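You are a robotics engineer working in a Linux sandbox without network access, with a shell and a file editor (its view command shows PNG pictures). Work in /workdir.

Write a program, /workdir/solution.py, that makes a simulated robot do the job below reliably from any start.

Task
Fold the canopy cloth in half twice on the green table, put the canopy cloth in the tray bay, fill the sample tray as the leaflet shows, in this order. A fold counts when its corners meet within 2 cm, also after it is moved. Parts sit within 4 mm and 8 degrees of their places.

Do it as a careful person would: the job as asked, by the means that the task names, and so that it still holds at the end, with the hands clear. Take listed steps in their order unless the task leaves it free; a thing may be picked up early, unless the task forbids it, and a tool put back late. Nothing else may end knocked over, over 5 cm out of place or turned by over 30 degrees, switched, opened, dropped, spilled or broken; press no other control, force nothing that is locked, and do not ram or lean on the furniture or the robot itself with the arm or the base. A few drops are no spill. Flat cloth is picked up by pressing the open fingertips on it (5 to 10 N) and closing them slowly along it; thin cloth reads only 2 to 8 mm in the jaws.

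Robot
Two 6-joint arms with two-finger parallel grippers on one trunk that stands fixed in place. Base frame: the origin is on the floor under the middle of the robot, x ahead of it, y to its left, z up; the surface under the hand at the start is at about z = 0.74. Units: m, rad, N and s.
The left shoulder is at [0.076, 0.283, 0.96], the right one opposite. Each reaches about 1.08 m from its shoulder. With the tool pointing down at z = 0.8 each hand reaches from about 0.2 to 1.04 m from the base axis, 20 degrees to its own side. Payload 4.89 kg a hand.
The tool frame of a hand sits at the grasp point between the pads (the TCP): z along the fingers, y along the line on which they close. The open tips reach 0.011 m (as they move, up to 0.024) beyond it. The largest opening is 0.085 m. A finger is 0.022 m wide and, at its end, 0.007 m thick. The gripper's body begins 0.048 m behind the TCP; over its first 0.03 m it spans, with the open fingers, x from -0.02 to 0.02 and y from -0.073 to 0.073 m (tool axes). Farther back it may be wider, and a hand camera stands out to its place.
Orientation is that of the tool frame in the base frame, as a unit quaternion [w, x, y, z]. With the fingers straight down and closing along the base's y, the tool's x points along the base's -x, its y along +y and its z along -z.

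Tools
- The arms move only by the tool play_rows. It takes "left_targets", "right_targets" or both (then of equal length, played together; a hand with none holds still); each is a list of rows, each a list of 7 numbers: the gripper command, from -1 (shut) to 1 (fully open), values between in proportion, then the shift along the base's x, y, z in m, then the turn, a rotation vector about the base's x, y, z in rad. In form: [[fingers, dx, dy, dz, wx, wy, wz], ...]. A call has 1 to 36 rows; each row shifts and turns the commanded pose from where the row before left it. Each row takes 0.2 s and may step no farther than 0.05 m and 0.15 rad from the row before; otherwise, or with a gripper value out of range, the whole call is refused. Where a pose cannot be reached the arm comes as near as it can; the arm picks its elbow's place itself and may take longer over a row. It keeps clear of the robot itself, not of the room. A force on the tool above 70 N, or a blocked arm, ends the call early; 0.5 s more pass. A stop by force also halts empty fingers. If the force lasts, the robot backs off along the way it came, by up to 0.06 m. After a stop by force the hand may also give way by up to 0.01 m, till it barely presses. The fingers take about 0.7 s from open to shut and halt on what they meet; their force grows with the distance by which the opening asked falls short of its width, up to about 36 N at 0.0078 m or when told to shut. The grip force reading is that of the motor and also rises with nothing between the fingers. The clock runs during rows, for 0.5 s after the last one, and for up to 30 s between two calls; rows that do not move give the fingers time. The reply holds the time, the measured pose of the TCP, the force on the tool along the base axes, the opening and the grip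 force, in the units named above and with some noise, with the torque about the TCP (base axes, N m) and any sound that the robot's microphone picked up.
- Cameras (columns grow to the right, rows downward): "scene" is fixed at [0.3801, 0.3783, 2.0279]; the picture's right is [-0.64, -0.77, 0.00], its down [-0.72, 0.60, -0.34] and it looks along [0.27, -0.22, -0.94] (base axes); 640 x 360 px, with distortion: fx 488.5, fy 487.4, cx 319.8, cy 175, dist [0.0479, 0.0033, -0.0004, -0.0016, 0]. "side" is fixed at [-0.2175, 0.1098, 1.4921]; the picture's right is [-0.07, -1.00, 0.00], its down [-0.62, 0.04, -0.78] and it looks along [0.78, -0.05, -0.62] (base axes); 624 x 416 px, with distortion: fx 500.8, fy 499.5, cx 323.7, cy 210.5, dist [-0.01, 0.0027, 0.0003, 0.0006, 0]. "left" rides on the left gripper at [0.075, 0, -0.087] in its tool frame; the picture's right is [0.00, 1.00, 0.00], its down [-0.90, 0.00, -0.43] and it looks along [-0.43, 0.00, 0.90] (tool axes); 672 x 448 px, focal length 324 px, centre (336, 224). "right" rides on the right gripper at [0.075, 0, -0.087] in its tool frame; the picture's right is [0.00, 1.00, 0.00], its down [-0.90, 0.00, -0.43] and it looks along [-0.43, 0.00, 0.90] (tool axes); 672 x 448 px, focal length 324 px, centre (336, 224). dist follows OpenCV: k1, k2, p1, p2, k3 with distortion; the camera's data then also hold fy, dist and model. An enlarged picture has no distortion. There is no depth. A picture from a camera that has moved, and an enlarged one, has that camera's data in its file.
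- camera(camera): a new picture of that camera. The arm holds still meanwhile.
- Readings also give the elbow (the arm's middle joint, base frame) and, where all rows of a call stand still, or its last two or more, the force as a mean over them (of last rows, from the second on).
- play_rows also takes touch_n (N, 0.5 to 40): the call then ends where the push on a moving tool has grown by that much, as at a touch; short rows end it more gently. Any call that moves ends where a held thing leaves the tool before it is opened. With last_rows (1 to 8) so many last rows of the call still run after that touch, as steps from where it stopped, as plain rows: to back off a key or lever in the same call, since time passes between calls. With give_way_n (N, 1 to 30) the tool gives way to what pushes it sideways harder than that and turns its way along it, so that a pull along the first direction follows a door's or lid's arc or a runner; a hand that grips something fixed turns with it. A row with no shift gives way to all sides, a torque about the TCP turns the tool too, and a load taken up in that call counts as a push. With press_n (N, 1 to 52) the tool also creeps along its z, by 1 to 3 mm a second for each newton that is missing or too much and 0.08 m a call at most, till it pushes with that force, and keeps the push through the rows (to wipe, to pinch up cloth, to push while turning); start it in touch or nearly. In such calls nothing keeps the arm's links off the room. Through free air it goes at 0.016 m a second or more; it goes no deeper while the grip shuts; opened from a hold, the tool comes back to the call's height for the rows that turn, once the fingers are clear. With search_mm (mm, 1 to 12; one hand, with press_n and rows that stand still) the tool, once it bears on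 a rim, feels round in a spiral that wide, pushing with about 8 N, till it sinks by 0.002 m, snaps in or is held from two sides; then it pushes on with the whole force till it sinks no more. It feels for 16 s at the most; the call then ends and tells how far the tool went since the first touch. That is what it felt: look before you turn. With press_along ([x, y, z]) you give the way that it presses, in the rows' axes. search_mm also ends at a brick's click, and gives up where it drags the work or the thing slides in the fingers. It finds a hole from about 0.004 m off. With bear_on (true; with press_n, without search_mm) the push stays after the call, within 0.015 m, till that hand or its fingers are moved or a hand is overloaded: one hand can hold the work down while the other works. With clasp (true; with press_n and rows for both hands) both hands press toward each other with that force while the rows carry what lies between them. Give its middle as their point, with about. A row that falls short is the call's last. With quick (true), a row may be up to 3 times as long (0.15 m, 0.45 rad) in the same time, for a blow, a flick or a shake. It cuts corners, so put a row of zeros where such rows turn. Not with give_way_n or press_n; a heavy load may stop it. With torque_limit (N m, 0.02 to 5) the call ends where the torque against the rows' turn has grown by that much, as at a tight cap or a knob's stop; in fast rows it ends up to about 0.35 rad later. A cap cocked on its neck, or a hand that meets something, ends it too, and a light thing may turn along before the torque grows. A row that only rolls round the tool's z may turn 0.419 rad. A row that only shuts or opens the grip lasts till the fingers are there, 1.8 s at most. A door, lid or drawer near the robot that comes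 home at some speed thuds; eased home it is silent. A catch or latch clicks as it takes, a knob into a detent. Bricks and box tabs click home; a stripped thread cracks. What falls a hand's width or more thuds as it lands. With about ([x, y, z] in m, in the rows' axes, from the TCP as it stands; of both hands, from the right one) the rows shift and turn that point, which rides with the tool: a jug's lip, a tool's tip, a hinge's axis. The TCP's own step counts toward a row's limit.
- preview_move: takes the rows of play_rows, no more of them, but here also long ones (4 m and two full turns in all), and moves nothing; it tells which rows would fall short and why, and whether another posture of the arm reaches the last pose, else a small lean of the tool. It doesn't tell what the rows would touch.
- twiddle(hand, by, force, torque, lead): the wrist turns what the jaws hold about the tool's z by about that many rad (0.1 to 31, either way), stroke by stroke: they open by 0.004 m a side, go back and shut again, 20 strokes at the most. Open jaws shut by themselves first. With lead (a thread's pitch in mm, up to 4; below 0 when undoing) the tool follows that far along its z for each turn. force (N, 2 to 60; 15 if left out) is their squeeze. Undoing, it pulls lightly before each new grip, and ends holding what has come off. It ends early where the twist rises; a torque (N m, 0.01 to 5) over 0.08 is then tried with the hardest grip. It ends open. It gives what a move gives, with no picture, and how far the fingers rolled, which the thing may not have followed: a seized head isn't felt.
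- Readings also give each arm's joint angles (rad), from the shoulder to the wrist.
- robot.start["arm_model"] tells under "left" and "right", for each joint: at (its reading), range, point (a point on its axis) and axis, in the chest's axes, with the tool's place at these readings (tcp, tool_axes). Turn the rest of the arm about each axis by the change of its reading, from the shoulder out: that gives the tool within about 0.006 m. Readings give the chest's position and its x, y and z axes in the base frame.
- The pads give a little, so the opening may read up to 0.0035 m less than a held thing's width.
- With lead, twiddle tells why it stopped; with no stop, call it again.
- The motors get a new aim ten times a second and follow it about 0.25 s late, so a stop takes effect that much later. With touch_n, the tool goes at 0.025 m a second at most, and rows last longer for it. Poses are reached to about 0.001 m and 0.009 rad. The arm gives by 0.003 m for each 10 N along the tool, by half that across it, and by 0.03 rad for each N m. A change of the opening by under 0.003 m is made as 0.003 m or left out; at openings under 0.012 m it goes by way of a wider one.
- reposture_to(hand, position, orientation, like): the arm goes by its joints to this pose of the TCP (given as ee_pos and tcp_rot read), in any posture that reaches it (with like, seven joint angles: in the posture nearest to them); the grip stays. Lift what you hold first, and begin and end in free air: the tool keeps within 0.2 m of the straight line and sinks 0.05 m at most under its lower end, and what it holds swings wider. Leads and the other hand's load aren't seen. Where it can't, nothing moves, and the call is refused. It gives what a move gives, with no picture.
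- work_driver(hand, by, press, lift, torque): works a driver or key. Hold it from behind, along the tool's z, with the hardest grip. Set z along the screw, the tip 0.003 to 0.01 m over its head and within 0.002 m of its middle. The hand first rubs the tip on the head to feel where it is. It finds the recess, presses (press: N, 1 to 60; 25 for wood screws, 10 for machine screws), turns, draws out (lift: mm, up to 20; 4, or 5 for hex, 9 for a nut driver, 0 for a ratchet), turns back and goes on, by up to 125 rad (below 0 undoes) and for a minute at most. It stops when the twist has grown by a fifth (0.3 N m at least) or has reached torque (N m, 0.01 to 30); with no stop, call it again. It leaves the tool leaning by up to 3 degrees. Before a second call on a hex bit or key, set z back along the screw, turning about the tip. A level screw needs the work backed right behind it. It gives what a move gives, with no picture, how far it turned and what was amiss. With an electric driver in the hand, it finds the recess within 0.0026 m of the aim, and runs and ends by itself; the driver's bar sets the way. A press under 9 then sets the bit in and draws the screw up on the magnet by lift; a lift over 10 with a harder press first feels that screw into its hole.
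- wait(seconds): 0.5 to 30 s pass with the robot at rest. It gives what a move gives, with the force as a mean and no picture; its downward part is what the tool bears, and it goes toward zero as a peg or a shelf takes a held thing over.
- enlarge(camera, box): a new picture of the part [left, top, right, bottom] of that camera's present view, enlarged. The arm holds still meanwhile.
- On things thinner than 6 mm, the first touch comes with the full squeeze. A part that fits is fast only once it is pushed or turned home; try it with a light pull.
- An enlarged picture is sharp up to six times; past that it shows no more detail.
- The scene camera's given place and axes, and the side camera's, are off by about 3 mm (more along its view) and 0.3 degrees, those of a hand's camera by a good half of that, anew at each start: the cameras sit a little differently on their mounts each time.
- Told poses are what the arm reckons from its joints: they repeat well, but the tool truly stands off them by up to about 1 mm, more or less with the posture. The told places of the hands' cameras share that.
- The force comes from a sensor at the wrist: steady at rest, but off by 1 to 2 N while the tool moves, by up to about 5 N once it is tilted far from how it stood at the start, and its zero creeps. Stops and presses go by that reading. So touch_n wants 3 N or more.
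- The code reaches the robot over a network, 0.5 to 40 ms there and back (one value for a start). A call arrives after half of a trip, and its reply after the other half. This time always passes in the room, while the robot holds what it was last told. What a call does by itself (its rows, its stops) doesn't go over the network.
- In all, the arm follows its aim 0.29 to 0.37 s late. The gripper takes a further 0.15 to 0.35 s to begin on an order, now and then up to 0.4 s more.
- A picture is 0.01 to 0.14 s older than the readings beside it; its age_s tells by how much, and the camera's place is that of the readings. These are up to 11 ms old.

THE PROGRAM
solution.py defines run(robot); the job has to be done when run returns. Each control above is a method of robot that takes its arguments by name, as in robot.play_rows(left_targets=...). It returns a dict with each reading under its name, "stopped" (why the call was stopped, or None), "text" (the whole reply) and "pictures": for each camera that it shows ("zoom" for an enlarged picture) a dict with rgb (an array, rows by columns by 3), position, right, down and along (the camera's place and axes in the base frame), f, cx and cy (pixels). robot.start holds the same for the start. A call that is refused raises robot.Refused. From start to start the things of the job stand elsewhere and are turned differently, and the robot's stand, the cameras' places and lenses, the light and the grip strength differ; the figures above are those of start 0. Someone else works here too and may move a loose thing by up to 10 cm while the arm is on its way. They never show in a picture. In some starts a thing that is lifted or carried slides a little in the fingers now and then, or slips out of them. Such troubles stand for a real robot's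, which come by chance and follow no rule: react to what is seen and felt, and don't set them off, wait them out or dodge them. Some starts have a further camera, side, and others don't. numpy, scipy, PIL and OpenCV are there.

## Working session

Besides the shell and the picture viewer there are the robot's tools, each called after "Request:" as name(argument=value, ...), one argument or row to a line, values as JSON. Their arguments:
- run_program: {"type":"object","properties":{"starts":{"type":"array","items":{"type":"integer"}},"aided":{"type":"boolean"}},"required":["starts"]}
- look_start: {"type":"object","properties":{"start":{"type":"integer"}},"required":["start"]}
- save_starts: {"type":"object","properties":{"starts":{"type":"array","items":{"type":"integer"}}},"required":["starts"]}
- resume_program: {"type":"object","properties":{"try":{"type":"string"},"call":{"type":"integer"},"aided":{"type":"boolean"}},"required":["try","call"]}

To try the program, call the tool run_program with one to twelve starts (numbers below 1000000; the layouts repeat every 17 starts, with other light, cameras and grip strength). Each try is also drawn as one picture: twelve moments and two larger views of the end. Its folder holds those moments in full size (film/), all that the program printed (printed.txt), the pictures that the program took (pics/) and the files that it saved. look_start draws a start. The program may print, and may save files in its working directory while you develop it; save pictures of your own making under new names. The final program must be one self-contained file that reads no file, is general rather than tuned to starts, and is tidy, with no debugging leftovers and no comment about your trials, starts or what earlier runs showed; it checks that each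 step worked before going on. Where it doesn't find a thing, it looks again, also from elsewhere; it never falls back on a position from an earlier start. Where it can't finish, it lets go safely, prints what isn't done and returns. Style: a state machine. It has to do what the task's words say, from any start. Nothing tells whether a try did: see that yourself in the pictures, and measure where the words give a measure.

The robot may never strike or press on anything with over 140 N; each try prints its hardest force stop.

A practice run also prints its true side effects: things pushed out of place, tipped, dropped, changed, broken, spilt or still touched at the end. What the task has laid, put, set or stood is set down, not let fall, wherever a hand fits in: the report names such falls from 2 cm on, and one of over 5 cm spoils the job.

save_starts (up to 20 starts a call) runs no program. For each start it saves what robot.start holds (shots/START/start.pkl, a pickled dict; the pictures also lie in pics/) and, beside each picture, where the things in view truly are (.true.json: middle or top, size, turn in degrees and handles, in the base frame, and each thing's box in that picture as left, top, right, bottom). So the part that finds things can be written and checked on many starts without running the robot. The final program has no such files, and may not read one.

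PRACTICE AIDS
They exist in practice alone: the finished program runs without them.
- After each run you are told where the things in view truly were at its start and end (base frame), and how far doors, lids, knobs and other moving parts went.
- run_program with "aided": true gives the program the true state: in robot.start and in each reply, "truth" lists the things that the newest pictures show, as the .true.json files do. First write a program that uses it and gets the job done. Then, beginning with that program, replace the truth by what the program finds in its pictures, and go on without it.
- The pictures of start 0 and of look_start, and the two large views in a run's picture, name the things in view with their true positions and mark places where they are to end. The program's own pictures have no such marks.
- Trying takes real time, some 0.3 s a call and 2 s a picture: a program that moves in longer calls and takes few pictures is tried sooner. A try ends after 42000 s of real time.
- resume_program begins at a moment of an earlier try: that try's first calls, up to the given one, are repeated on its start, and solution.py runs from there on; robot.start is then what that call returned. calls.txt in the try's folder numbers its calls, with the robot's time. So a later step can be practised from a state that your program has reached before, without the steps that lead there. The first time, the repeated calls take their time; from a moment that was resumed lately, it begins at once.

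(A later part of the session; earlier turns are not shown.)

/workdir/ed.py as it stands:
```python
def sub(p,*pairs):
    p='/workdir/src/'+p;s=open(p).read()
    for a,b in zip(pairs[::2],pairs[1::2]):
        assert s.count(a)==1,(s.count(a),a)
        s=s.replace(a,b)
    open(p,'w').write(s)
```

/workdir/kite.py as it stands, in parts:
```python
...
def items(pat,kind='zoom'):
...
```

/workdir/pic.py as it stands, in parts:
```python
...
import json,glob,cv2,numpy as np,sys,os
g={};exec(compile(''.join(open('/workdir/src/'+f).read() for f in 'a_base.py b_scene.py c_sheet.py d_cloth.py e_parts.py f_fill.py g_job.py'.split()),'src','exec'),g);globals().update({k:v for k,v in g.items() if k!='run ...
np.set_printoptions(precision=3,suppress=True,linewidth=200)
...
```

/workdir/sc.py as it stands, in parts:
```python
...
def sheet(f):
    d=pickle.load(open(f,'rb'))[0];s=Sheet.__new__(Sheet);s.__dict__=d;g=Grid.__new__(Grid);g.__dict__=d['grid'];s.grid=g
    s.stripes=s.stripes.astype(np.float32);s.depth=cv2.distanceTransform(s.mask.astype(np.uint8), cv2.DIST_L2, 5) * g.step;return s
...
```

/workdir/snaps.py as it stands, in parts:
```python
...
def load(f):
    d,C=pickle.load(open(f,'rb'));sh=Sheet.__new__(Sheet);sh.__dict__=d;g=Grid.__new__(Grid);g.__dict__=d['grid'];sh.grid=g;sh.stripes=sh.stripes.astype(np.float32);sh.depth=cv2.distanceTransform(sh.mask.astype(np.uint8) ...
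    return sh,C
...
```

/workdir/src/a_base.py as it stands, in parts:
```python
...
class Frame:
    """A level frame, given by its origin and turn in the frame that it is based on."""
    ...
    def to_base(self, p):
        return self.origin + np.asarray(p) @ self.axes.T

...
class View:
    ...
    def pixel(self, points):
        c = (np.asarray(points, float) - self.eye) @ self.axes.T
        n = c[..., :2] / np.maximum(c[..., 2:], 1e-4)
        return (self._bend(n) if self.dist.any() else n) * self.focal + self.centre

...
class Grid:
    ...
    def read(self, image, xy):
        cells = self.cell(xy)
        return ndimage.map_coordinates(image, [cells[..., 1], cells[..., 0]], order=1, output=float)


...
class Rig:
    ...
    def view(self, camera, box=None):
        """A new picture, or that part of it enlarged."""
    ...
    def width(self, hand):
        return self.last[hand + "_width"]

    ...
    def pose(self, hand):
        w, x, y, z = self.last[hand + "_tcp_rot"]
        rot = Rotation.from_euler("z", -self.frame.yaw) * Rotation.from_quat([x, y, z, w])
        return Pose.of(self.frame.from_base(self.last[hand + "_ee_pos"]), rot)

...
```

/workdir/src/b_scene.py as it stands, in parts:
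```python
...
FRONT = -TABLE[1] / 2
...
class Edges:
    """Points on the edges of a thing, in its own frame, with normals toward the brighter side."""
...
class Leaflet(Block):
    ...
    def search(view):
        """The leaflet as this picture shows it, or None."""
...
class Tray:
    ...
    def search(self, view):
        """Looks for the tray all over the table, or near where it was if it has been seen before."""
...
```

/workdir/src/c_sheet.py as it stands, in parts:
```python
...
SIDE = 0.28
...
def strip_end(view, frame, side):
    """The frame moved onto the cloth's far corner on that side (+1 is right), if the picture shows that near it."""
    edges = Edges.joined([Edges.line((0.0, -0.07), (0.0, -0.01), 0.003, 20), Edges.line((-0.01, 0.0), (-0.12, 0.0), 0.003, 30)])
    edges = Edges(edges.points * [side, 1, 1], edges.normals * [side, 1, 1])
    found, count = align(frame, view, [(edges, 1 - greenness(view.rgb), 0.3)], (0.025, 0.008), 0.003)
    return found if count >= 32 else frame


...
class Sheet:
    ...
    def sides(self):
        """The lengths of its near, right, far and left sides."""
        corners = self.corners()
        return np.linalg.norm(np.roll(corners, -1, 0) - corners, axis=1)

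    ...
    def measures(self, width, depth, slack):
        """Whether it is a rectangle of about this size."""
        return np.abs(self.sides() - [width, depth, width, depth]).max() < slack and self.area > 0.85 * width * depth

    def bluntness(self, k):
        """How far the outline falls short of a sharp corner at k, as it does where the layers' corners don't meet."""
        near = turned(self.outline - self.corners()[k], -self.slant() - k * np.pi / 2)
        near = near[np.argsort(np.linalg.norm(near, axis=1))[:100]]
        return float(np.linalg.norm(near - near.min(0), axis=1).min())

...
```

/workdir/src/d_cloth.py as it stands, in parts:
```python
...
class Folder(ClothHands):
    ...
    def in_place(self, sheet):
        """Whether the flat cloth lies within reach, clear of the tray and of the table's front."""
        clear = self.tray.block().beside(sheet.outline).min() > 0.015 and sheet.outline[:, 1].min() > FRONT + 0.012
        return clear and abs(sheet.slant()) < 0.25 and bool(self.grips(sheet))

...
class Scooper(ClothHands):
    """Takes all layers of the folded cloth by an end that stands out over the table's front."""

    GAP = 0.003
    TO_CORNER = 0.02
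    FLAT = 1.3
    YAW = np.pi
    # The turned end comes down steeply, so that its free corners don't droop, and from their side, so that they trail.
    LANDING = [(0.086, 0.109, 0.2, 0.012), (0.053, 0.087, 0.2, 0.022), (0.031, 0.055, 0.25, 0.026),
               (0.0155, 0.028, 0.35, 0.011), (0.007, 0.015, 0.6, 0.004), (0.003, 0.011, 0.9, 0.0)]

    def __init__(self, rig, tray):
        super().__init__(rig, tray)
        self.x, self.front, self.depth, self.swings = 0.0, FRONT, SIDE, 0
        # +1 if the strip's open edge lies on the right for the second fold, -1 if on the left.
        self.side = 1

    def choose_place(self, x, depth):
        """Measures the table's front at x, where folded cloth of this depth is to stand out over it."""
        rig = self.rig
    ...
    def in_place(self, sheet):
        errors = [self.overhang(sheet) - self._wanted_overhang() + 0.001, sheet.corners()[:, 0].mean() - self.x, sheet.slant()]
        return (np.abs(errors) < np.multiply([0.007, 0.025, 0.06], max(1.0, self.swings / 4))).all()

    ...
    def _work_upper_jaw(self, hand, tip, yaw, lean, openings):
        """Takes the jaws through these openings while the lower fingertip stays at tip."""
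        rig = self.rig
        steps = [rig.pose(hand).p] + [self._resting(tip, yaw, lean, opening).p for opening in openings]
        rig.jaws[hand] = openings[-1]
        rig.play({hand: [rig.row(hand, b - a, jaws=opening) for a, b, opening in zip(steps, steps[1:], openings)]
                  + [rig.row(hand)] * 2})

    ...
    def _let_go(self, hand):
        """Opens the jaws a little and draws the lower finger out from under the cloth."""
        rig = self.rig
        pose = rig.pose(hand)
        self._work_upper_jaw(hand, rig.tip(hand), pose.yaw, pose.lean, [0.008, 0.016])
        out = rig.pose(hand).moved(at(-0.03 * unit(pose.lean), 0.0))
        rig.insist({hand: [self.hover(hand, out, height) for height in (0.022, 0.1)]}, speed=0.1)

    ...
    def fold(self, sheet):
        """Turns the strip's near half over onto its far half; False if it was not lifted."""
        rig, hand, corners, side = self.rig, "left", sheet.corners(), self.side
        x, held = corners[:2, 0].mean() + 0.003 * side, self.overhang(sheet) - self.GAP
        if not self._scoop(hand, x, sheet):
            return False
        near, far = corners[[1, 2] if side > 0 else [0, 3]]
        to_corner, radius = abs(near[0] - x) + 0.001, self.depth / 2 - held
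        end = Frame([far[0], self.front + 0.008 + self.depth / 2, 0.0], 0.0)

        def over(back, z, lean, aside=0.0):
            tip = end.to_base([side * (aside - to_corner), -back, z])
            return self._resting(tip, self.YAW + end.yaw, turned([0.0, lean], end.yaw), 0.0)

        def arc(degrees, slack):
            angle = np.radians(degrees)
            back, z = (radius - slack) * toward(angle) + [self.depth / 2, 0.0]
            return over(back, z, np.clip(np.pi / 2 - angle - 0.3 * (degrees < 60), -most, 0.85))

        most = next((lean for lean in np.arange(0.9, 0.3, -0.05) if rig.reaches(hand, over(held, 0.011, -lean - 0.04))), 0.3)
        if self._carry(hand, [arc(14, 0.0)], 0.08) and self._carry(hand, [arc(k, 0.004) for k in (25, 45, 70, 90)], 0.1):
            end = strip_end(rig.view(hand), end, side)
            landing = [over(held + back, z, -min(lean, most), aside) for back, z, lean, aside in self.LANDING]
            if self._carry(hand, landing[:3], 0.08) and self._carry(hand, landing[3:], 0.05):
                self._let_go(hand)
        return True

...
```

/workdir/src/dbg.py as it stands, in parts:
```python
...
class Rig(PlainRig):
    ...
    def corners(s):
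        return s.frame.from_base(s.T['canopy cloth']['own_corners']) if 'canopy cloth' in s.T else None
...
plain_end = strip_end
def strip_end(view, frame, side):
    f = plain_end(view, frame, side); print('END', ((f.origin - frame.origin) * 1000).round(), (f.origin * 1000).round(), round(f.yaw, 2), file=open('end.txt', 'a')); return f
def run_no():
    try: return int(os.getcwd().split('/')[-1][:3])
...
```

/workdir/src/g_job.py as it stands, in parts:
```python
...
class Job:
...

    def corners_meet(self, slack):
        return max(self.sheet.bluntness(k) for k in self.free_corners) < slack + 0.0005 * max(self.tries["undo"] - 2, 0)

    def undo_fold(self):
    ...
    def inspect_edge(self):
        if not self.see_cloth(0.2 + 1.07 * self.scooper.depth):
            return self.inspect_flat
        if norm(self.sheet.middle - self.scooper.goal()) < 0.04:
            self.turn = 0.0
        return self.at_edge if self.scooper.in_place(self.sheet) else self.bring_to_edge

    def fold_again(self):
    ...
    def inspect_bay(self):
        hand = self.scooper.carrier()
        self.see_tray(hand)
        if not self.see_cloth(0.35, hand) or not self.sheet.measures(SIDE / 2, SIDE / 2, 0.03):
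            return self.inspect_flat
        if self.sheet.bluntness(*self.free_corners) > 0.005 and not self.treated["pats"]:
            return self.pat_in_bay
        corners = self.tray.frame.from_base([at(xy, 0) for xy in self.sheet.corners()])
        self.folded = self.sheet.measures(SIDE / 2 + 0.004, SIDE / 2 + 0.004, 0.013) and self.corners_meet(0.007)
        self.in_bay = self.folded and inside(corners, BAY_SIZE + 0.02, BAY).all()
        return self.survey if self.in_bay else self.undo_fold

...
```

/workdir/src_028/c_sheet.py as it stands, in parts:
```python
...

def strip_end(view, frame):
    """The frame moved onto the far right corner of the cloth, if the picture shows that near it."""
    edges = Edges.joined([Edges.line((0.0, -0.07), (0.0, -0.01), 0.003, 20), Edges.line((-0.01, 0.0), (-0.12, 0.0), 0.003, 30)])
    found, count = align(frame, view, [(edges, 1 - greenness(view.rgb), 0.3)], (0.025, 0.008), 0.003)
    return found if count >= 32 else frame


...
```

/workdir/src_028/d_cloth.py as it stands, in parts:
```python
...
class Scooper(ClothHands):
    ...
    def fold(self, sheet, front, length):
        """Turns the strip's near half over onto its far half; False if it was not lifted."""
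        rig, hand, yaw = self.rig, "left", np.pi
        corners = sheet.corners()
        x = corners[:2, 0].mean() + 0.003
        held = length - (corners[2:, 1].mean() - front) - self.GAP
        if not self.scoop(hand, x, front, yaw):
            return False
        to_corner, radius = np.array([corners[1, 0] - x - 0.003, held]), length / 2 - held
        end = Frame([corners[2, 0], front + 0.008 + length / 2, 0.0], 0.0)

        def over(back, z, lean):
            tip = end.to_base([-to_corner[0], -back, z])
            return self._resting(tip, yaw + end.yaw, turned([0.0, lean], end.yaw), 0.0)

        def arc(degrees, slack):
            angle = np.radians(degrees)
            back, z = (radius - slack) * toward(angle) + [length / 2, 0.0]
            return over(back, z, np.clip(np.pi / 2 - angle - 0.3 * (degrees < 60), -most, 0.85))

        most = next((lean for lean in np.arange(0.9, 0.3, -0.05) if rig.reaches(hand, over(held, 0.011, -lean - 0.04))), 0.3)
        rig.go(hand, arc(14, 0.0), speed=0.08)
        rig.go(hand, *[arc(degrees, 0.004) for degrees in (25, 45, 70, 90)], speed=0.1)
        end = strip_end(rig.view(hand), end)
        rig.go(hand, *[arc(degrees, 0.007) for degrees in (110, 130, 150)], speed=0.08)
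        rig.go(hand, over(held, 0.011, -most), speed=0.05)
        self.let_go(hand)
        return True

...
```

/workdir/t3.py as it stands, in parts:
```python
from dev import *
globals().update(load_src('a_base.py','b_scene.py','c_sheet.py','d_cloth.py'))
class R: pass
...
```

View /workdir/tmp/a.png

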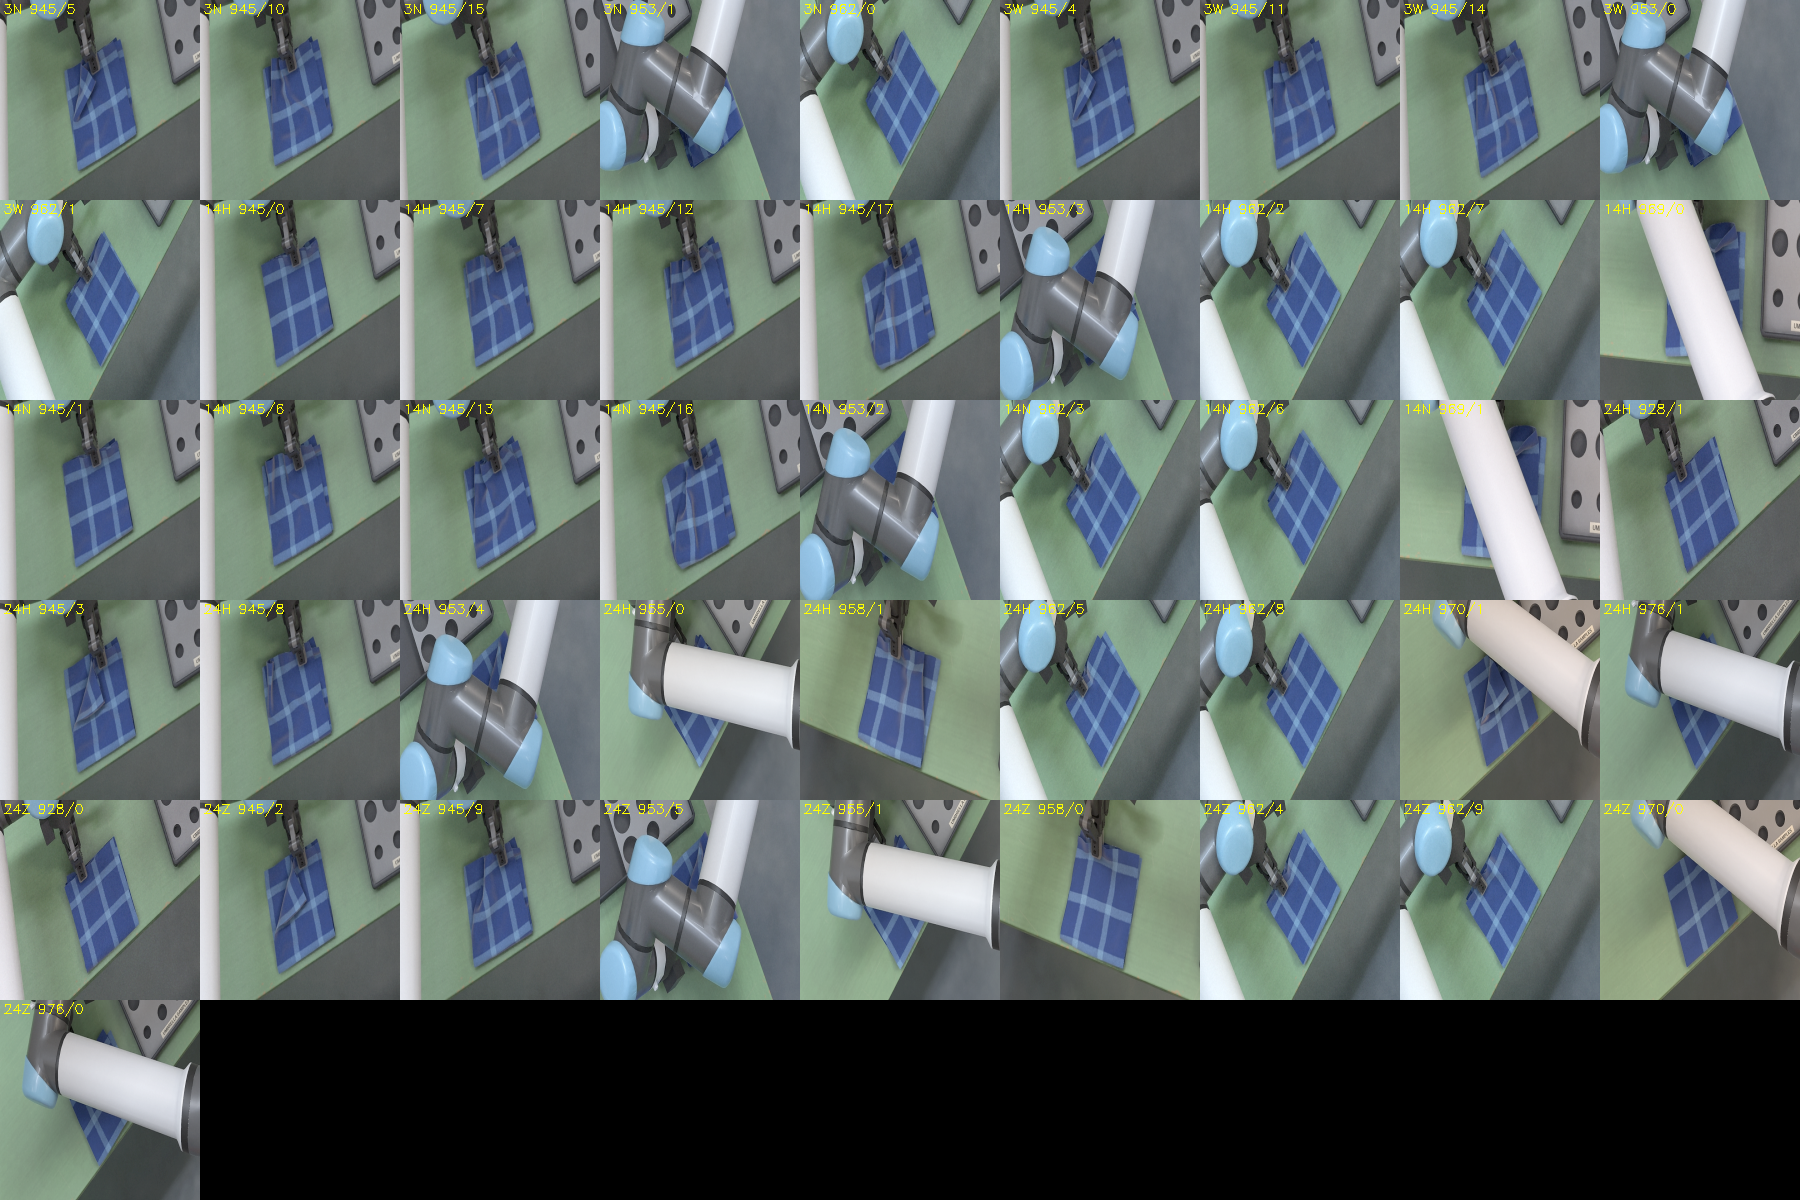

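```bash
cd /workdir; cat > stg.py <<'E'
import re,glob,sys,numpy as np
tot={}
for r in sorted(sum([glob.glob('runs/'+p) for p in sys.argv[1:]],[])):
    try: L=open(r+'/notes.txt').read().split('\n')
    except: continue
    S=[(m[1],np.array(eval(m[2]),float)) for m in (re.search(r'SNAP (\S+) (\[\[.*?\]\])',l) for l in L) if m]
    k=[i for i,s in enumerate(S) if s[0].startswith('fold_again-inspect_p')]
    if not k: continue
    k=k[-1];C=S[k-1][1];o=np.argsort(C[:,1]);mv,st=o[:2],o[2:]
    # strip layers: partners along the strip share a layer
    P=S[k][1];st=sorted(st,key=lambda i:C[i,2]+P[i,2]);mv=sorted(mv,key=lambda i:sum(s[1][i,2] for s in S[k:]));idx=st+mv
    tip=[float(m[1]) for m in (re.search(r' l \[ *(-?\d+)\..* w[12]\.\d ',l) for l in L[max(i for i,l in enumerate(L) if 'STATE fold_again' in l):]) if m][0]
    side=np.sign(P[:,0].mean()-tip);out=[];sg=1
    for name,P in S[k:]:
        if 'edge' in name or 'stow' in name or 'bay' in name: sg=-1
        Q=P[idx,:2]*[side*sg,sg];Q=Q-Q[2:].mean(0)
        if np.abs(Q).max()>45: continue
        out.append('%s x%s y%s'%(name[:5],'/'.join('%d'%v for v in Q[:3,0].round()),'/'.join('%d'%v for v in Q[:3,1].round())));tot.setdefault(name[:8],[]).append(Q)
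    print(r[-3:],' | '.join(out))
for n,Q in tot.items(): print(n,len(Q),np.median(Q,0).T.round(1).tolist(),np.std(Q,0).T.round(1).tolist())
E
python stg.py '052_*' '047_*'; awk '/STATE stow/{f=1} /STATE inspect_bay/{if(f)exit} f' runs/052_start820/notes.txt | tail -9| cut -c1-150
```

```text
714 fold_ x4/4/-2 y-4/-4/4 | bring x0/2/0 y-8/-6/2 | bend_ x4/0/-1 y-10/-3/-7 | bring x7/2/0 y-11/-7/-3
717 fold_ x0/-2/0 y3/-2/4 | bring x-1/-1/1 y0/-2/2 | bend_ x0/0/0 y-11/-6/-5 | bring x0/1/0 y-8/-8/0 | stow- x-1/1/0 y-4/-4/4 | stow- x0/1/0 y-6/-6/4
719 fold_ x8/6/-1 y-2/-8/4 | bring x8/6/-2 y-8/-10/4 | bend_ x10/8/-2 y-22/-12/3 | bring x8/7/-2 y-20/-18/6 | stow- x8/6/-4 y-16/-14/6 | stow- x8/8/-4 y-18/-16/6
720 fold_ x8/6/4 y2/0/8 | bring x6/4/4 y1/1/8 | bend_ x5/3/3 y-15/-14/-12 | bring x4/2/3 y-7/-7/3
721 fold_ x-13/-2/-5 y4/-6/7 | bring x-14/-3/-5 y0/-6/6 | bend_ x-13/-4/-5 y-20/-12/0 | bring x-12/-4/-4 y-13/-11/4 | stow- x-16/-6/-4 y-5/-9/6 | stow- x-14/-4/-4 y-8/-10/6
722 fold_ x-30/-4/-1 y12/-2/6 | bring x-32/-6/-1 y12/-4/8 | bend_ x-36/-10/0 y-2/-8/-2 | bring x-37/-11/-1 y6/-8/4 | stow- x-40/-10/-2 y12/0/4 | stow- x-40/-11/-1 y8/0/4
723 fold_ x2/-4/-4 y4/-1/-1 | bring x2/-4/-4 y4/1/-2 | bend_ x-1/-8/-3 y-6/-6/-4 | bring x0/-8/-2 y-6/-6/-3 | stow- x-4/-11/-2 y-2/0/-2 | stow- x-4/-12/0 y-4/-4/-4
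725 fold_ x1/1/-2 y0/0/4 | bring x0/0/0 y0/0/2 | bend_ x-2/-2/-2 y-2/1/-7 | bring x0/0/0 y-1/-1/-4 | stow- x-20/4/-4 y-28/-2/4 | stow- x-20/4/-6 y-28/0/0
727 fold_ x3/4/2 y-4/2/2 | bring x3/4/2 y-4/0/2 | bend_ x6/0/2 y-10/-6/-6 | bring x4/2/4 y-4/-2/-2 | stow- x4/3/2 y-4/2/4 | stow- x2/0/0 y-4/2/4
728 fold_ x-2/-3/1 y3/-1/1 | bring x-2/-4/1 y1/-2/0 | bend_ x1/-3/1 y-4/-3/-6 | bring x-2/-4/2 y-6/-6/-4 | stow- x-2/-4/2 y-7/-8/2 | stow- x-2/-4/2 y-8/-9/1
730 fold_ x0/4/0 y7/1/3 | bring x-1/1/-1 y6/0/2 | bend_ x-2/-2/0 y-9/-8/-5 | bring x0/0/0 y-8/-8/0 | stow- x-4/0/-2 y0/-2/4 | stow- x-2/0/2 y-2/-4/-2
816 fold_ x2/-2/0 y-2/4/2 | inspe x0/-8/0 y-4/-1/0 | bring x-1/-8/-1 y-4/0/0 | stow- x-2/-10/0 y0/6/2 | stow- x-1/-11/-1 y0/4/2
817 fold_ x4/7/-1 y2/-3/5 | inspe x3/5/0 y0/-4/3 | bring x2/4/0 y-1/-5/2 | stow- x2/2/0 y2/-2/3 | stow- x1/3/-1 y2/-4/4
818 fold_ x5/5/0 y-6/-6/0 | inspe x4/5/0 y-7/-7/0 | bring x4/5/0 y-8/-6/0 | stow- x4/4/0 y-2/0/2 | stow- x-6/-6/-11 y8/10/12 | inspe x-6/-6/-11 y8/10/12
819 fold_ x3/3/-1 y-2/-2/2 | inspe x2/2/-2 y-3/-4/1 | bring x2/1/-1 y-4/-4/2 | stow- x2/0/-2 y0/2/3 | stow- x3/2/-1 y0/0/2
820 fold_ x4/4/2 y-8/-3/-2 | inspe x4/4/2 y-8/-4/-2 | bring x4/2/2 y-8/-2/-2 | stow- x2/2/0 y-2/4/2 | stow- x4/2/0 y-4/2/1
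821 fold_ x-6/-2/4 y6/-4/-8 | inspe x-9/-3/6 y6/-4/-6 | bring x-8/-2/6 y0/-4/-6 | stow- x-12/-4/6 y10/0/-7 | stow- x-11/-4/7 y9/1/-6
822 
823 fold_ x-1/-2/0 y0/6/0 | inspe x-4/-4/0 y-2/2/-2 | bring x-4/-5/0 y-2/2/-2 | stow- x-4/-6/0 y4/8/-1 | stow- x-4/-5/1 y4/6/-2
824 fold_ x-2/-4/0 y2/2/4 | inspe x-4/-4/0 y-4/0/2 | bring x-3/-5/0 y-4/2/2 | stow- x-4/-5/0 y-4/4/4 | stow- x-2/-4/0 y-6/4/4
825 fold_ x-5/1/0 y5/-3/3 | inspe x-6/2/0 y2/-6/2 | bring x-6/1/0 y-7/-5/2 | stow- x-6/0/0 y6/-2/2 | stow- x-5/1/-1 y4/-4/2
830 fold_ x-1/-1/-1 y4/2/-2 | inspe x-2/-2/-2 y4/0/-3 | bring x-1/-2/-2 y2/0/-2 | stow- x-2/-4/-2 y5/3/-2 | stow- x-2/-3/-1 y5/3/-2
831 fold_ x3/-4/6 y4/-4/-4 | inspe x2/-4/8 y2/-5/-4 | bring x0/-6/6 y0/-4/-4 | stow- x0/-6/8 y6/0/-4 | stow- x0/-4/8 y6/0/-4
fold_aga 22 [[1.5, 0.0, -0.2, 0.2], [1.8, -2.2, 2.8, -2.8]] [[7.9, 3.7, 2.4, 2.4], [4.5, 3.2, 3.7, 3.7]]
bring_to 33 [[-0.5, -0.5, 0.0, 0.0], [-3.5, -4.5, 1.5, -1.5]] [[9.6, 4.3, 2.5, 2.5], [6.1, 4.2, 3.4, 3.4]]
bend_cor 11 [[-0.5, -1.5, -0.5, 0.5], [-9.5, -6.5, -5.0, 5.0]] [[12.0, 4.5, 2.2, 2.2], [6.4, 4.3, 3.8, 3.8]]
stow-ins 40 [[-2.5, -3.2, -0.5, 0.5], [-0.8, 0.2, 2.2, -2.2]] [[10.2, 5.1, 3.5, 3.5], [8.7, 5.5, 3.7, 3.7]]
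inspect_ 12 [[-0.5, -2.2, 0.0, 0.0], [-1.2, -3.8, 0.0, 0.0]] [[4.3, 4.3, 4.3, 4.3], [4.8, 4.5, 4.5, 4.5]]
224 486     [[-68, -354, 11], [-69, -353, 6], [-71, -352, 5], [-72, -346, 1]] top15 pairs[2, 5, 13]
225 492 r [211.  40. 195.] F[-1.  0.  0.] w2.9 []
226 492     [[163, 43, 214], [161, 37, 209], [159, 37, 208], [160, 25, 196]] top213 pairs[2, 8, 26]
227 498 r [210. -74.  18.] F[-1.  0.  1.] w3.2 []
228 498     [[161, -79, 34], [160, -82, 31], [158, -82, 30], [157, -84, 19]] top34 pairs[2, 4, 16]
229 499 r [210. -67.  23.] F[-1. -0.  1.] w16.1 []
230 499     [[161, -83, 31], [161, -88, 25], [159, -89, 24], [158, -85, 18]] top36 pairs[2, 7, 13]
231 501 r [210. -97. 123.] F[-1. -0.  1.] w16.1 []
232 501     [[159, -89, 10], [158, -92, 9], [157, -94, 8], [156, -88, 6]] top20 pairs[2, 3, 6]
```

```bash
cd /workdir; cat > a63.py <<'E'
import pickle,glob,re,numpy as np
for r in sorted(glob.glob('runs/063_start*/data.pkl')):
    D=pickle.load(open(r,'rb'));u,d=D[:2]
    s=np.array([d['side'],1,1]);o=np.argsort(u['C'][:,2]);f=lambda P:' '.join('%4d,%3d,%3d'%tuple(p) for p in (P*1000).round())
    print(r[14:17],u['tag'][:2],d['side'],'AB up',f((u['C'][o[:2]]-d['end'])*s),'| down',f((d['C'][o[:2]]-d['end'])*s),'| CD',f((d['C'][o[2:]]-d['end'])*s))
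E
python a63.py; sed -n '/def measures/,/^$/p;/def unmoved/,/^$/p' src/c_sheet.py
```

```text
928 (24, 'Z') -1 AB up   -3, -5,  1   -4, -8, 14 | down   -3, -3,  1   -4, -6,  9 | CD   -1,-12, 20  -11,  3, 10
945 (14, 'H') 1 AB up   -5,-16,  8   -8, -4, 15 | down   -6,-13,  2   -7,  0, 13 | CD   -9,-10, 21   -4, -7, 22
953 (3, 'W') -1 AB up   -6, -4,  0   -7, -3, 10 | down   -7, -3,  0  -11, -1,  7 | CD   -1, -6,  7   -1, -6, 24
955 (24, 'H') 1 AB up   -4,  0,  1   -1, -2,  4 | down   -4,  0,  1   -1, -2,  2 | CD   -1, -7, 21  -11,  6,  9
958 (24, 'Z') -1 AB up    3, -8,  4   -2, -9, 16 | down    2, -5,  5   -3, -3, 10 | CD   -4,-10, 22   -5,  1, 17
962 (3, 'N') -1 AB up   -7,  4,  2   -4, -3,  8 | down   -9,  5,  1   -6,  0,  9 | CD    1, -9, 15   -1, -2, 17
969 (14, 'H') -1 AB up  -12, -9, 13  -14, -9, 26 | down  -11, -8,  9  -17, -4, 13 | CD   -6, -1,  9   -6, -5, 22
970 (24, 'Z') 1 AB up    0, -2,  1   -3, -3,  9 | down    0,  0,  1   -3, -3,  9 | CD   -6, -2, 19   -4, -2, 29
976 (24, 'Z') -1 AB up   -4, -9,  4   -8, -6, 17 | down   -4,-10,  3   -8, -6, 10 | CD    0, -3, 15   -1,-10, 28
    def unmoved(self, view, nearest=FRONT):
        """Whether another picture shows hardly any of the table just within the outline, beyond that y."""
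        inward = (np.roll(self.outline, -5, 0) - np.roll(self.outline, 5, 0)) @ [[0, 100], [-100, 0]]
        within = np.column_stack([self.outline + 0.01 * inward, np.full(len(inward), 0.004)])[None]
        seen = view.shows(within) & (self.outline[:, 1] > nearest)
        return (seen & (view.sample(within, greenness(view.rgb)) > 0.6)).sum() <= 0.12 * seen.sum()

    def measures(self, width, depth, slack):
        """Whether it is a rectangle of about this size."""
        return np.abs(self.sides() - [width, depth, width, depth]).max() < slack and self.area > 0.85 * width * depth
```

```bash
cd /workdir; for r in runs/063*; do echo ${r: -3} $(head -1 $r/end.txt); done; cat > a64.py <<'E'
import pickle,glob,cv2,numpy as np
g={};exec(''.join(open('src/'+f).read() for f in 'a_base.py b_scene.py c_sheet.py'.split()),g)
ims=[]
for r in sorted(glob.glob('runs/063_start*/data.pkl')):
    u=pickle.load(open(r,'rb'))[0]
    d=pickle.load(open('%s/view_%03d_left.pkl'%(r[:-9],u['n']-1),'rb'))[0];v=g['View'].__new__(g['View']);v.__dict__.update(d);v.rgb=cv2.imdecode(d['rgb'],1)
    im=v.rgb[...,::-1].copy();p=v.pixel(u['end']+[0,0,.003])
    cv2.circle(im,tuple(map(int,p)),2,(0,0,255),-1)
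    for c in u['C']: cv2.circle(im,tuple(map(int,v.pixel(c))),1,(0,255,255),-1)
    im=im[40:440,130:450].copy();cv2.putText(im,r[14:17]+' %d'%u['side'],(3,13),0,.45,(0,255,255),1);ims.append(im)
cv2.imwrite('tmp/a.png',np.hstack([ims[k] for k in (1,2,5,6,8)]))
E
python a64.py
```

```text
928 END [-10. 5. 0.] [-147. -188. 0.] 0.01
945 END [ 6. -5. 0.] [ 7. -193. 0.] -0.08
953 END [ 1. -3. 0.] [ -67. -194. 0.] -0.03
955 END [ 0. -5. 0.] [ 77. -196. 0.] -0.0
958 END [-3. -4. 0.] [-178. -196. 0.] -0.02
962 END [ 1. -5. 0.] [-131. -197. 0.] -0.0
969 END [-17. 2. 0.] [ -64. -191. 0.] 0.0
970 END [ 8. -7. 0.] [ 90. -193. 0.] -0.03
976 END [-11. -5. 0.] [ -69. -193. 0.] -0.01
```

View /workdir/tmp/a.png

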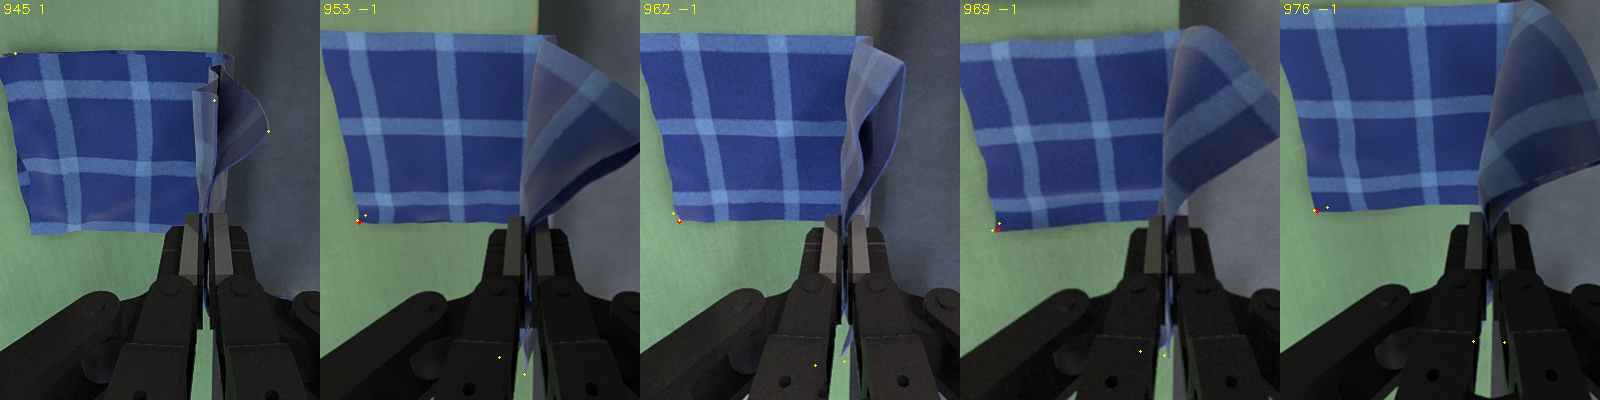

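```bash
cd /workdir; cat > e64.py <<'E'
from ed import sub
sub('c_sheet.py','''def strip_end(view, frame, side):
    """The frame moved onto the cloth's far corner on that side (+1 is right), if the picture shows that near it."""
''','''def strip_end(view, frame):
    """The frame moved onto the cloth's far right corner, which lies under the camera, if the picture shows that near it."""
''','''(-0.12, 0.0), 0.003, 30)])
    edges = Edges(edges.points * [side, 1, 1], edges.normals * [side, 1, 1])
''','''(-0.125, 0.0), 0.003, 30)])
''')
sub('d_cloth.py','''0.2, 0.012), (0.053, 0.087, 0.2, 0.022), (0.031, 0.055, 0.25, 0.026),
               (0.0155, 0.028, 0.35, 0.011), (0.007, 0.015, 0.6, 0.004),''','''0.2, 0.008), (0.053, 0.087, 0.2, 0.013), (0.031, 0.055, 0.25, 0.017),
               (0.0155, 0.028, 0.35, 0.01), (0.007, 0.015, 0.6, 0.003),''',
'''        self.side = 1
''','''        self.side = 1
        # How thick the layers were in the jaws: a corner that is tucked in does not show, but adds to that.
        self.bulk = 0.0
''',
'''        pose = rig.pose(hand)
        self._work_upper_jaw(hand, rig.tip(hand)''','''        pose, self.bulk = rig.pose(hand), rig.width(hand)
        self._work_upper_jaw(hand, rig.tip(hand)''',
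'mean() + 0.003 * side','mean() + 0.009 * side',
'''        near, far = corners[[1, 2] if side > 0 else [0, 3]]
        to_corner, radius = abs(near[0] - x) + 0.001, self.depth / 2 - held
        end = Frame([far[0], self.front''','''        free, half = corners[1 if side > 0 else 0], sheet.sides()[2] / 2
        across, radius = side * (half - abs(free[0] - x) - 0.0035) - half, self.depth / 2 - held
        end = Frame([corners[2, 0], self.front''',
'[side * (aside - to_corner), -back, z]','[across + side * aside, -back, z]',
'strip_end(rig.view(hand), end, side)','strip_end(rig.view(hand), end)')
sub('g_job.py','''    def corners_meet(self, slack):
        return max(self.sheet.bluntness(k) for k in self.free_corners) < slack + 0.0005 * max(self.tries["undo"] - 2, 0)
''','''    def ease(self):
        """The factor on the limits for a fold: they begin much tighter than the task asks, and ease as time passes."""
        return np.interp(self.rig.last["time"], (1200, 2800), (1.0, 1.8))

    def corners_meet(self, slack):
        return max(self.sheet.bluntness(k) for k in self.free_corners) < slack * self.ease()
''','''        return self.at_edge if self.scooper.in_place(self.sheet) else self.bring_to_edge
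''','''        if not self.scooper.in_place(self.sheet):
            return self.bring_to_edge
        return self.at_edge if self.sheet.area > 0.8 * self.scooper.depth * SIDE / 2 else self.inspect_flat
''','''        self.folded = self.sheet.measures(SIDE / 2 + 0.004, SIDE / 2 + 0.004, 0.013) and self.corners_meet(0.007)
''','''        neat = self.corners_meet(0.007) and self.scooper.bulk < 0.0034 * self.ease()
        self.folded = neat and self.sheet.measures(SIDE / 2 + 0.004, SIDE / 2 + 0.004, 0.013)
''')
sub('dbg.py','def strip_end(view, frame, side):\n    f = plain_end(view, frame, side)','def strip_end(view, frame):\n    f = plain_end(view, frame)')
E
python e64.py; sed -n '/def call/,/^$/p' src/a_base.py; sed -n '/def corners/,/^$/p;/def sides/,/^$/p' src/c_sheet.py; sed -n '/^class Sheet/,/def /p' src/c_sheet.py | head -5; sed -n '/^class Sheet/,/def corners/p' src/c_sheet.py | grep -n -i "front\|mask" | head; grep -h "SNAP bring_to_edge" runs/05[56]*/notes.txt | grep -o "area[0-9.]* sides.*\]" | sort | awk 'NR<=3 || /area0.4[0-8]/' | head -12
```

```text
    def call(self, control, **arguments):
        reply = getattr(self.robot, control)(**arguments)
        if "left_ee_pos" in reply:
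            self.last = reply
        return reply

    def corners(self):
        """Where four straight lines along its sides meet, counter-clockwise from the near left."""
        box = cv2.boxPoints(cv2.minAreaRect(self.outline.astype(np.float32))).astype(float)
        box = np.array(sorted(box, key=lambda corner: heading(corner - box.mean(0))))
        for _ in range(2):
            lines = []
            for a, b in zip(box, np.roll(box, -1, 0)):
                along, off = turned(self.outline - a, -heading(b - a)).T
                near = (np.abs(along / norm(b - a) - 0.5) < 0.42) & (off < 0.045)
                if near.sum() < 20:
                    return box
                lines.append(cv2.fitLine(self.outline[near].astype(np.float32), cv2.DIST_L1, 0, 1e-4, 1e-3).ravel())
            normals = np.array([left_of(line[:2]) for line in lines])
            offsets = np.array([normal @ line[2:] for normal, line in zip(normals, lines)])
            box = np.array([np.linalg.lstsq(normals[[k - 1, k]], offsets[[k - 1, k]], rcond=None)[0] for k in range(4)])
        return box

    def sides(self):
        """The lengths of its near, right, far and left sides."""
        corners = self.corners()
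        return np.linalg.norm(np.roll(corners, -1, 0) - corners, axis=1)

class Sheet:
    """The cloth as one picture shows it, mapped onto the table."""

    def __init__(self, view, centre, reach, tray, height=0.003):
9:        self.on_green = (points[..., 1] > FRONT + 0.003) & (tray.block().beside(points) > 0.008)
12:        self.mask = self._cut_out(blue - green, blue - red)
13:        self.area = self.mask.sum() * self.grid.step ** 2
16:            rows, columns = np.nonzero(self.mask)
18:            self.whole = not (ndimage.binary_dilation(self.mask, iterations=3) & ~self.seen).any()
20:            self.depth = cv2.distanceTransform(self.mask.astype(np.uint8), cv2.DIST_L2, 5) * self.grid.step
38:        contours, _ = cv2.findContours(self.mask.astype(np.uint8), cv2.RETR_EXTERNAL, cv2.CHAIN_APPROX_NONE)
47:        return self.grid.read(self.mask.astype(np.float32), xy)
49:    def unmoved(self, view, nearest=FRONT):
area0.25 sides [140. 140. 147. 137.]
area0.25 sides [141. 140. 142. 137.]
area0.26 sides [139. 142. 147. 142.]
area0.45 sides [144. 259. 134. 243.]
area0.47 sides [143. 266. 139. 258.]
```

```bash
cd /workdir; cat > a65.py <<'E'
import pickle,glob,cv2,re,numpy as np
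g={};exec(''.join(open('src/'+f).read() for f in 'a_base.py b_scene.py c_sheet.py'.split()),g)
for r in sorted(glob.glob('runs/063_start*/data.pkl')):
    u=pickle.load(open(r,'rb'))[0]
    d=pickle.load(open('%s/view_%03d_left.pkl'%(r[:-9],u['n']-1),'rb'))[0];v=g['View'].__new__(g['View']);v.__dict__.update(d);v.rgb=cv2.imdecode(d['rgb'],1);v.free=cv2.imdecode(d['free'],0)
    f=[f for f in sorted(glob.glob(r[:-8]+'snap_*')) if int(f.split('snap_')[1][:3])<u['n']][-1];sh=g['Sheet'].__new__(g['Sheet']);sh.__dict__.update(pickle.load(open(f,'rb'))[0])
    fr,dp=map(float,re.search(r'FRONT (\S+) (\S+)',open(r[:-8]+'notes.txt').read()+' FRONT -0.338 0.282').groups())
    e0=g['Frame']([sh.corners()[2,0],fr+.008+dp/2,0],0);e=g['strip_end'](v,e0);s=u['side'];p=e.to_base([-(s<0)*sh.sides()[2],0,0]);o=np.argsort(u['C'][:,2])
    print(r[14:17],s,'shift',((e.origin-e0.origin)*1000).round(),round(e.yaw,2),'AB',((u['C'][o[:2]]-p)*[s*1000,1000,1000]).round().tolist())
E
python a65.py
```

```text
928 -1 shift [-6.  3.  0.] 0.02 AB [[1.0, -4.0, 1.0], [0.0, -7.0, 14.0]]
945 1 shift [ 6. -3.  0.] -0.07 AB [[-4.0, -16.0, 8.0], [-7.0, -4.0, 15.0]]
953 -1 shift [ 6. -9.  0.] -0.02 AB [[-1.0, -4.0, 0.0], [-2.0, -2.0, 10.0]]
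955 1 shift [ 0. -7.  0.] 0.0 AB [[-4.0, -0.0, 1.0], [-1.0, -2.0, 4.0]]
958 -1 shift [ 0. -8.  0.] 0.01 AB [[6.0, -6.0, 4.0], [1.0, -7.0, 16.0]]
962 -1 shift [ 7. -9.  0.] -0.0 AB [[-2.0, 4.0, 2.0], [1.0, -3.0, 8.0]]
969 -1 shift [-6. -0.  0.] 0.03 AB [[-1.0, -6.0, 13.0], [-3.0, -7.0, 26.0]]
970 1 shift [ 8. -4.  0.] -0.03 AB [[-0.0, -2.0, 1.0], [-3.0, -3.0, 9.0]]
976 -1 shift [-6. -3.  0.] 0.02 AB [[1.0, -7.0, 4.0], [-3.0, -4.0, 17.0]]
```

```bash
cd /workdir; ls; cat build.sh; wc -l src/*.py | tail -30
```

```text
__pycache__
a62.py
a63.py
a64.py
a65.py
bak
build.sh
crn.py
curl.py
dev.py
e64.py
ed.py
f1.py
f1b.py
fake.py
fake2.py
fake3.py
fake5.py
flat.py
flat2.py
flip.py
gal.py
hist.py
kite.py
lib0.py
mont.py
moved.py
nn.sh
notch.py
notch2.py
packs.py
pair.py
pdata.py
pics
pk.py
rem.py
runs
sh2.py
sheet.py
shots
sk.py
snaps.py
solution.py
src
src_020
src_021
src_022
src_024
src_028
src_029
src_030a
src_030b
src_031
src_037
src_038
src_039
src_042
src_043
src_047
src_052
src_055
src_056
src_059
src_060
src_061
start0
steps.py
stg.py
strips.py
t10.py
t11.py
t12.py
t13.py
t14.py
t15.py
t16.py
t17.py
t18.py
t19.py
t2.py
t20.py
t21.py
t22.py
t23.py
t24.py
t25.py
t26.py
t27.py
t28.py
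t29.py
t3.py
t30.py
t31.py
t32.py
t4.py
t40.py
t41.py
t42.py
t43.py
t5.py
t53.py
t55.py
t56.py
t57.py
t58.py
t6.py
t60.py
t61.py
t62.py
t63.py
t64.py
t7.py
t8.py
t9.py
t_scene.py
tab.py
tmp
tr2.py
tr3.py
tr4.py
vis.py
vw.py
#!/bin/bash
# build.sh a b c -> solution.py ; stdin appended if "-" is given
cd /workdir/src; cat "$@" > /workdir/solution.py; python3 -m py_compile /workdir/solution.py
   498 src/a_base.py
   261 src/b_scene.py
   222 src/c_sheet.py
   782 src/d_cloth.py
   148 src/dbg.py
   334 src/e_parts.py
   396 src/f_fill.py
   486 src/g_job.py
    12 src/x_bias.py
    37 src/x_carry.py
     2 src/x_cloth.py
    17 src/x_drop.py
    47 src/x_exp.py
    39 src/x_exp38.py
    31 src/x_exp44.py
    14 src/x_exp45.py
    26 src/x_exp48.py
    22 src/x_exp53.py
     4 src/x_exp54.py
    39 src/x_exp62.py
    10 src/x_look.py
     9 src/x_parts.py
    73 src/x_pinch.py
     2 src/x_res.py
    21 src/x_spread.py
  3532 total
```

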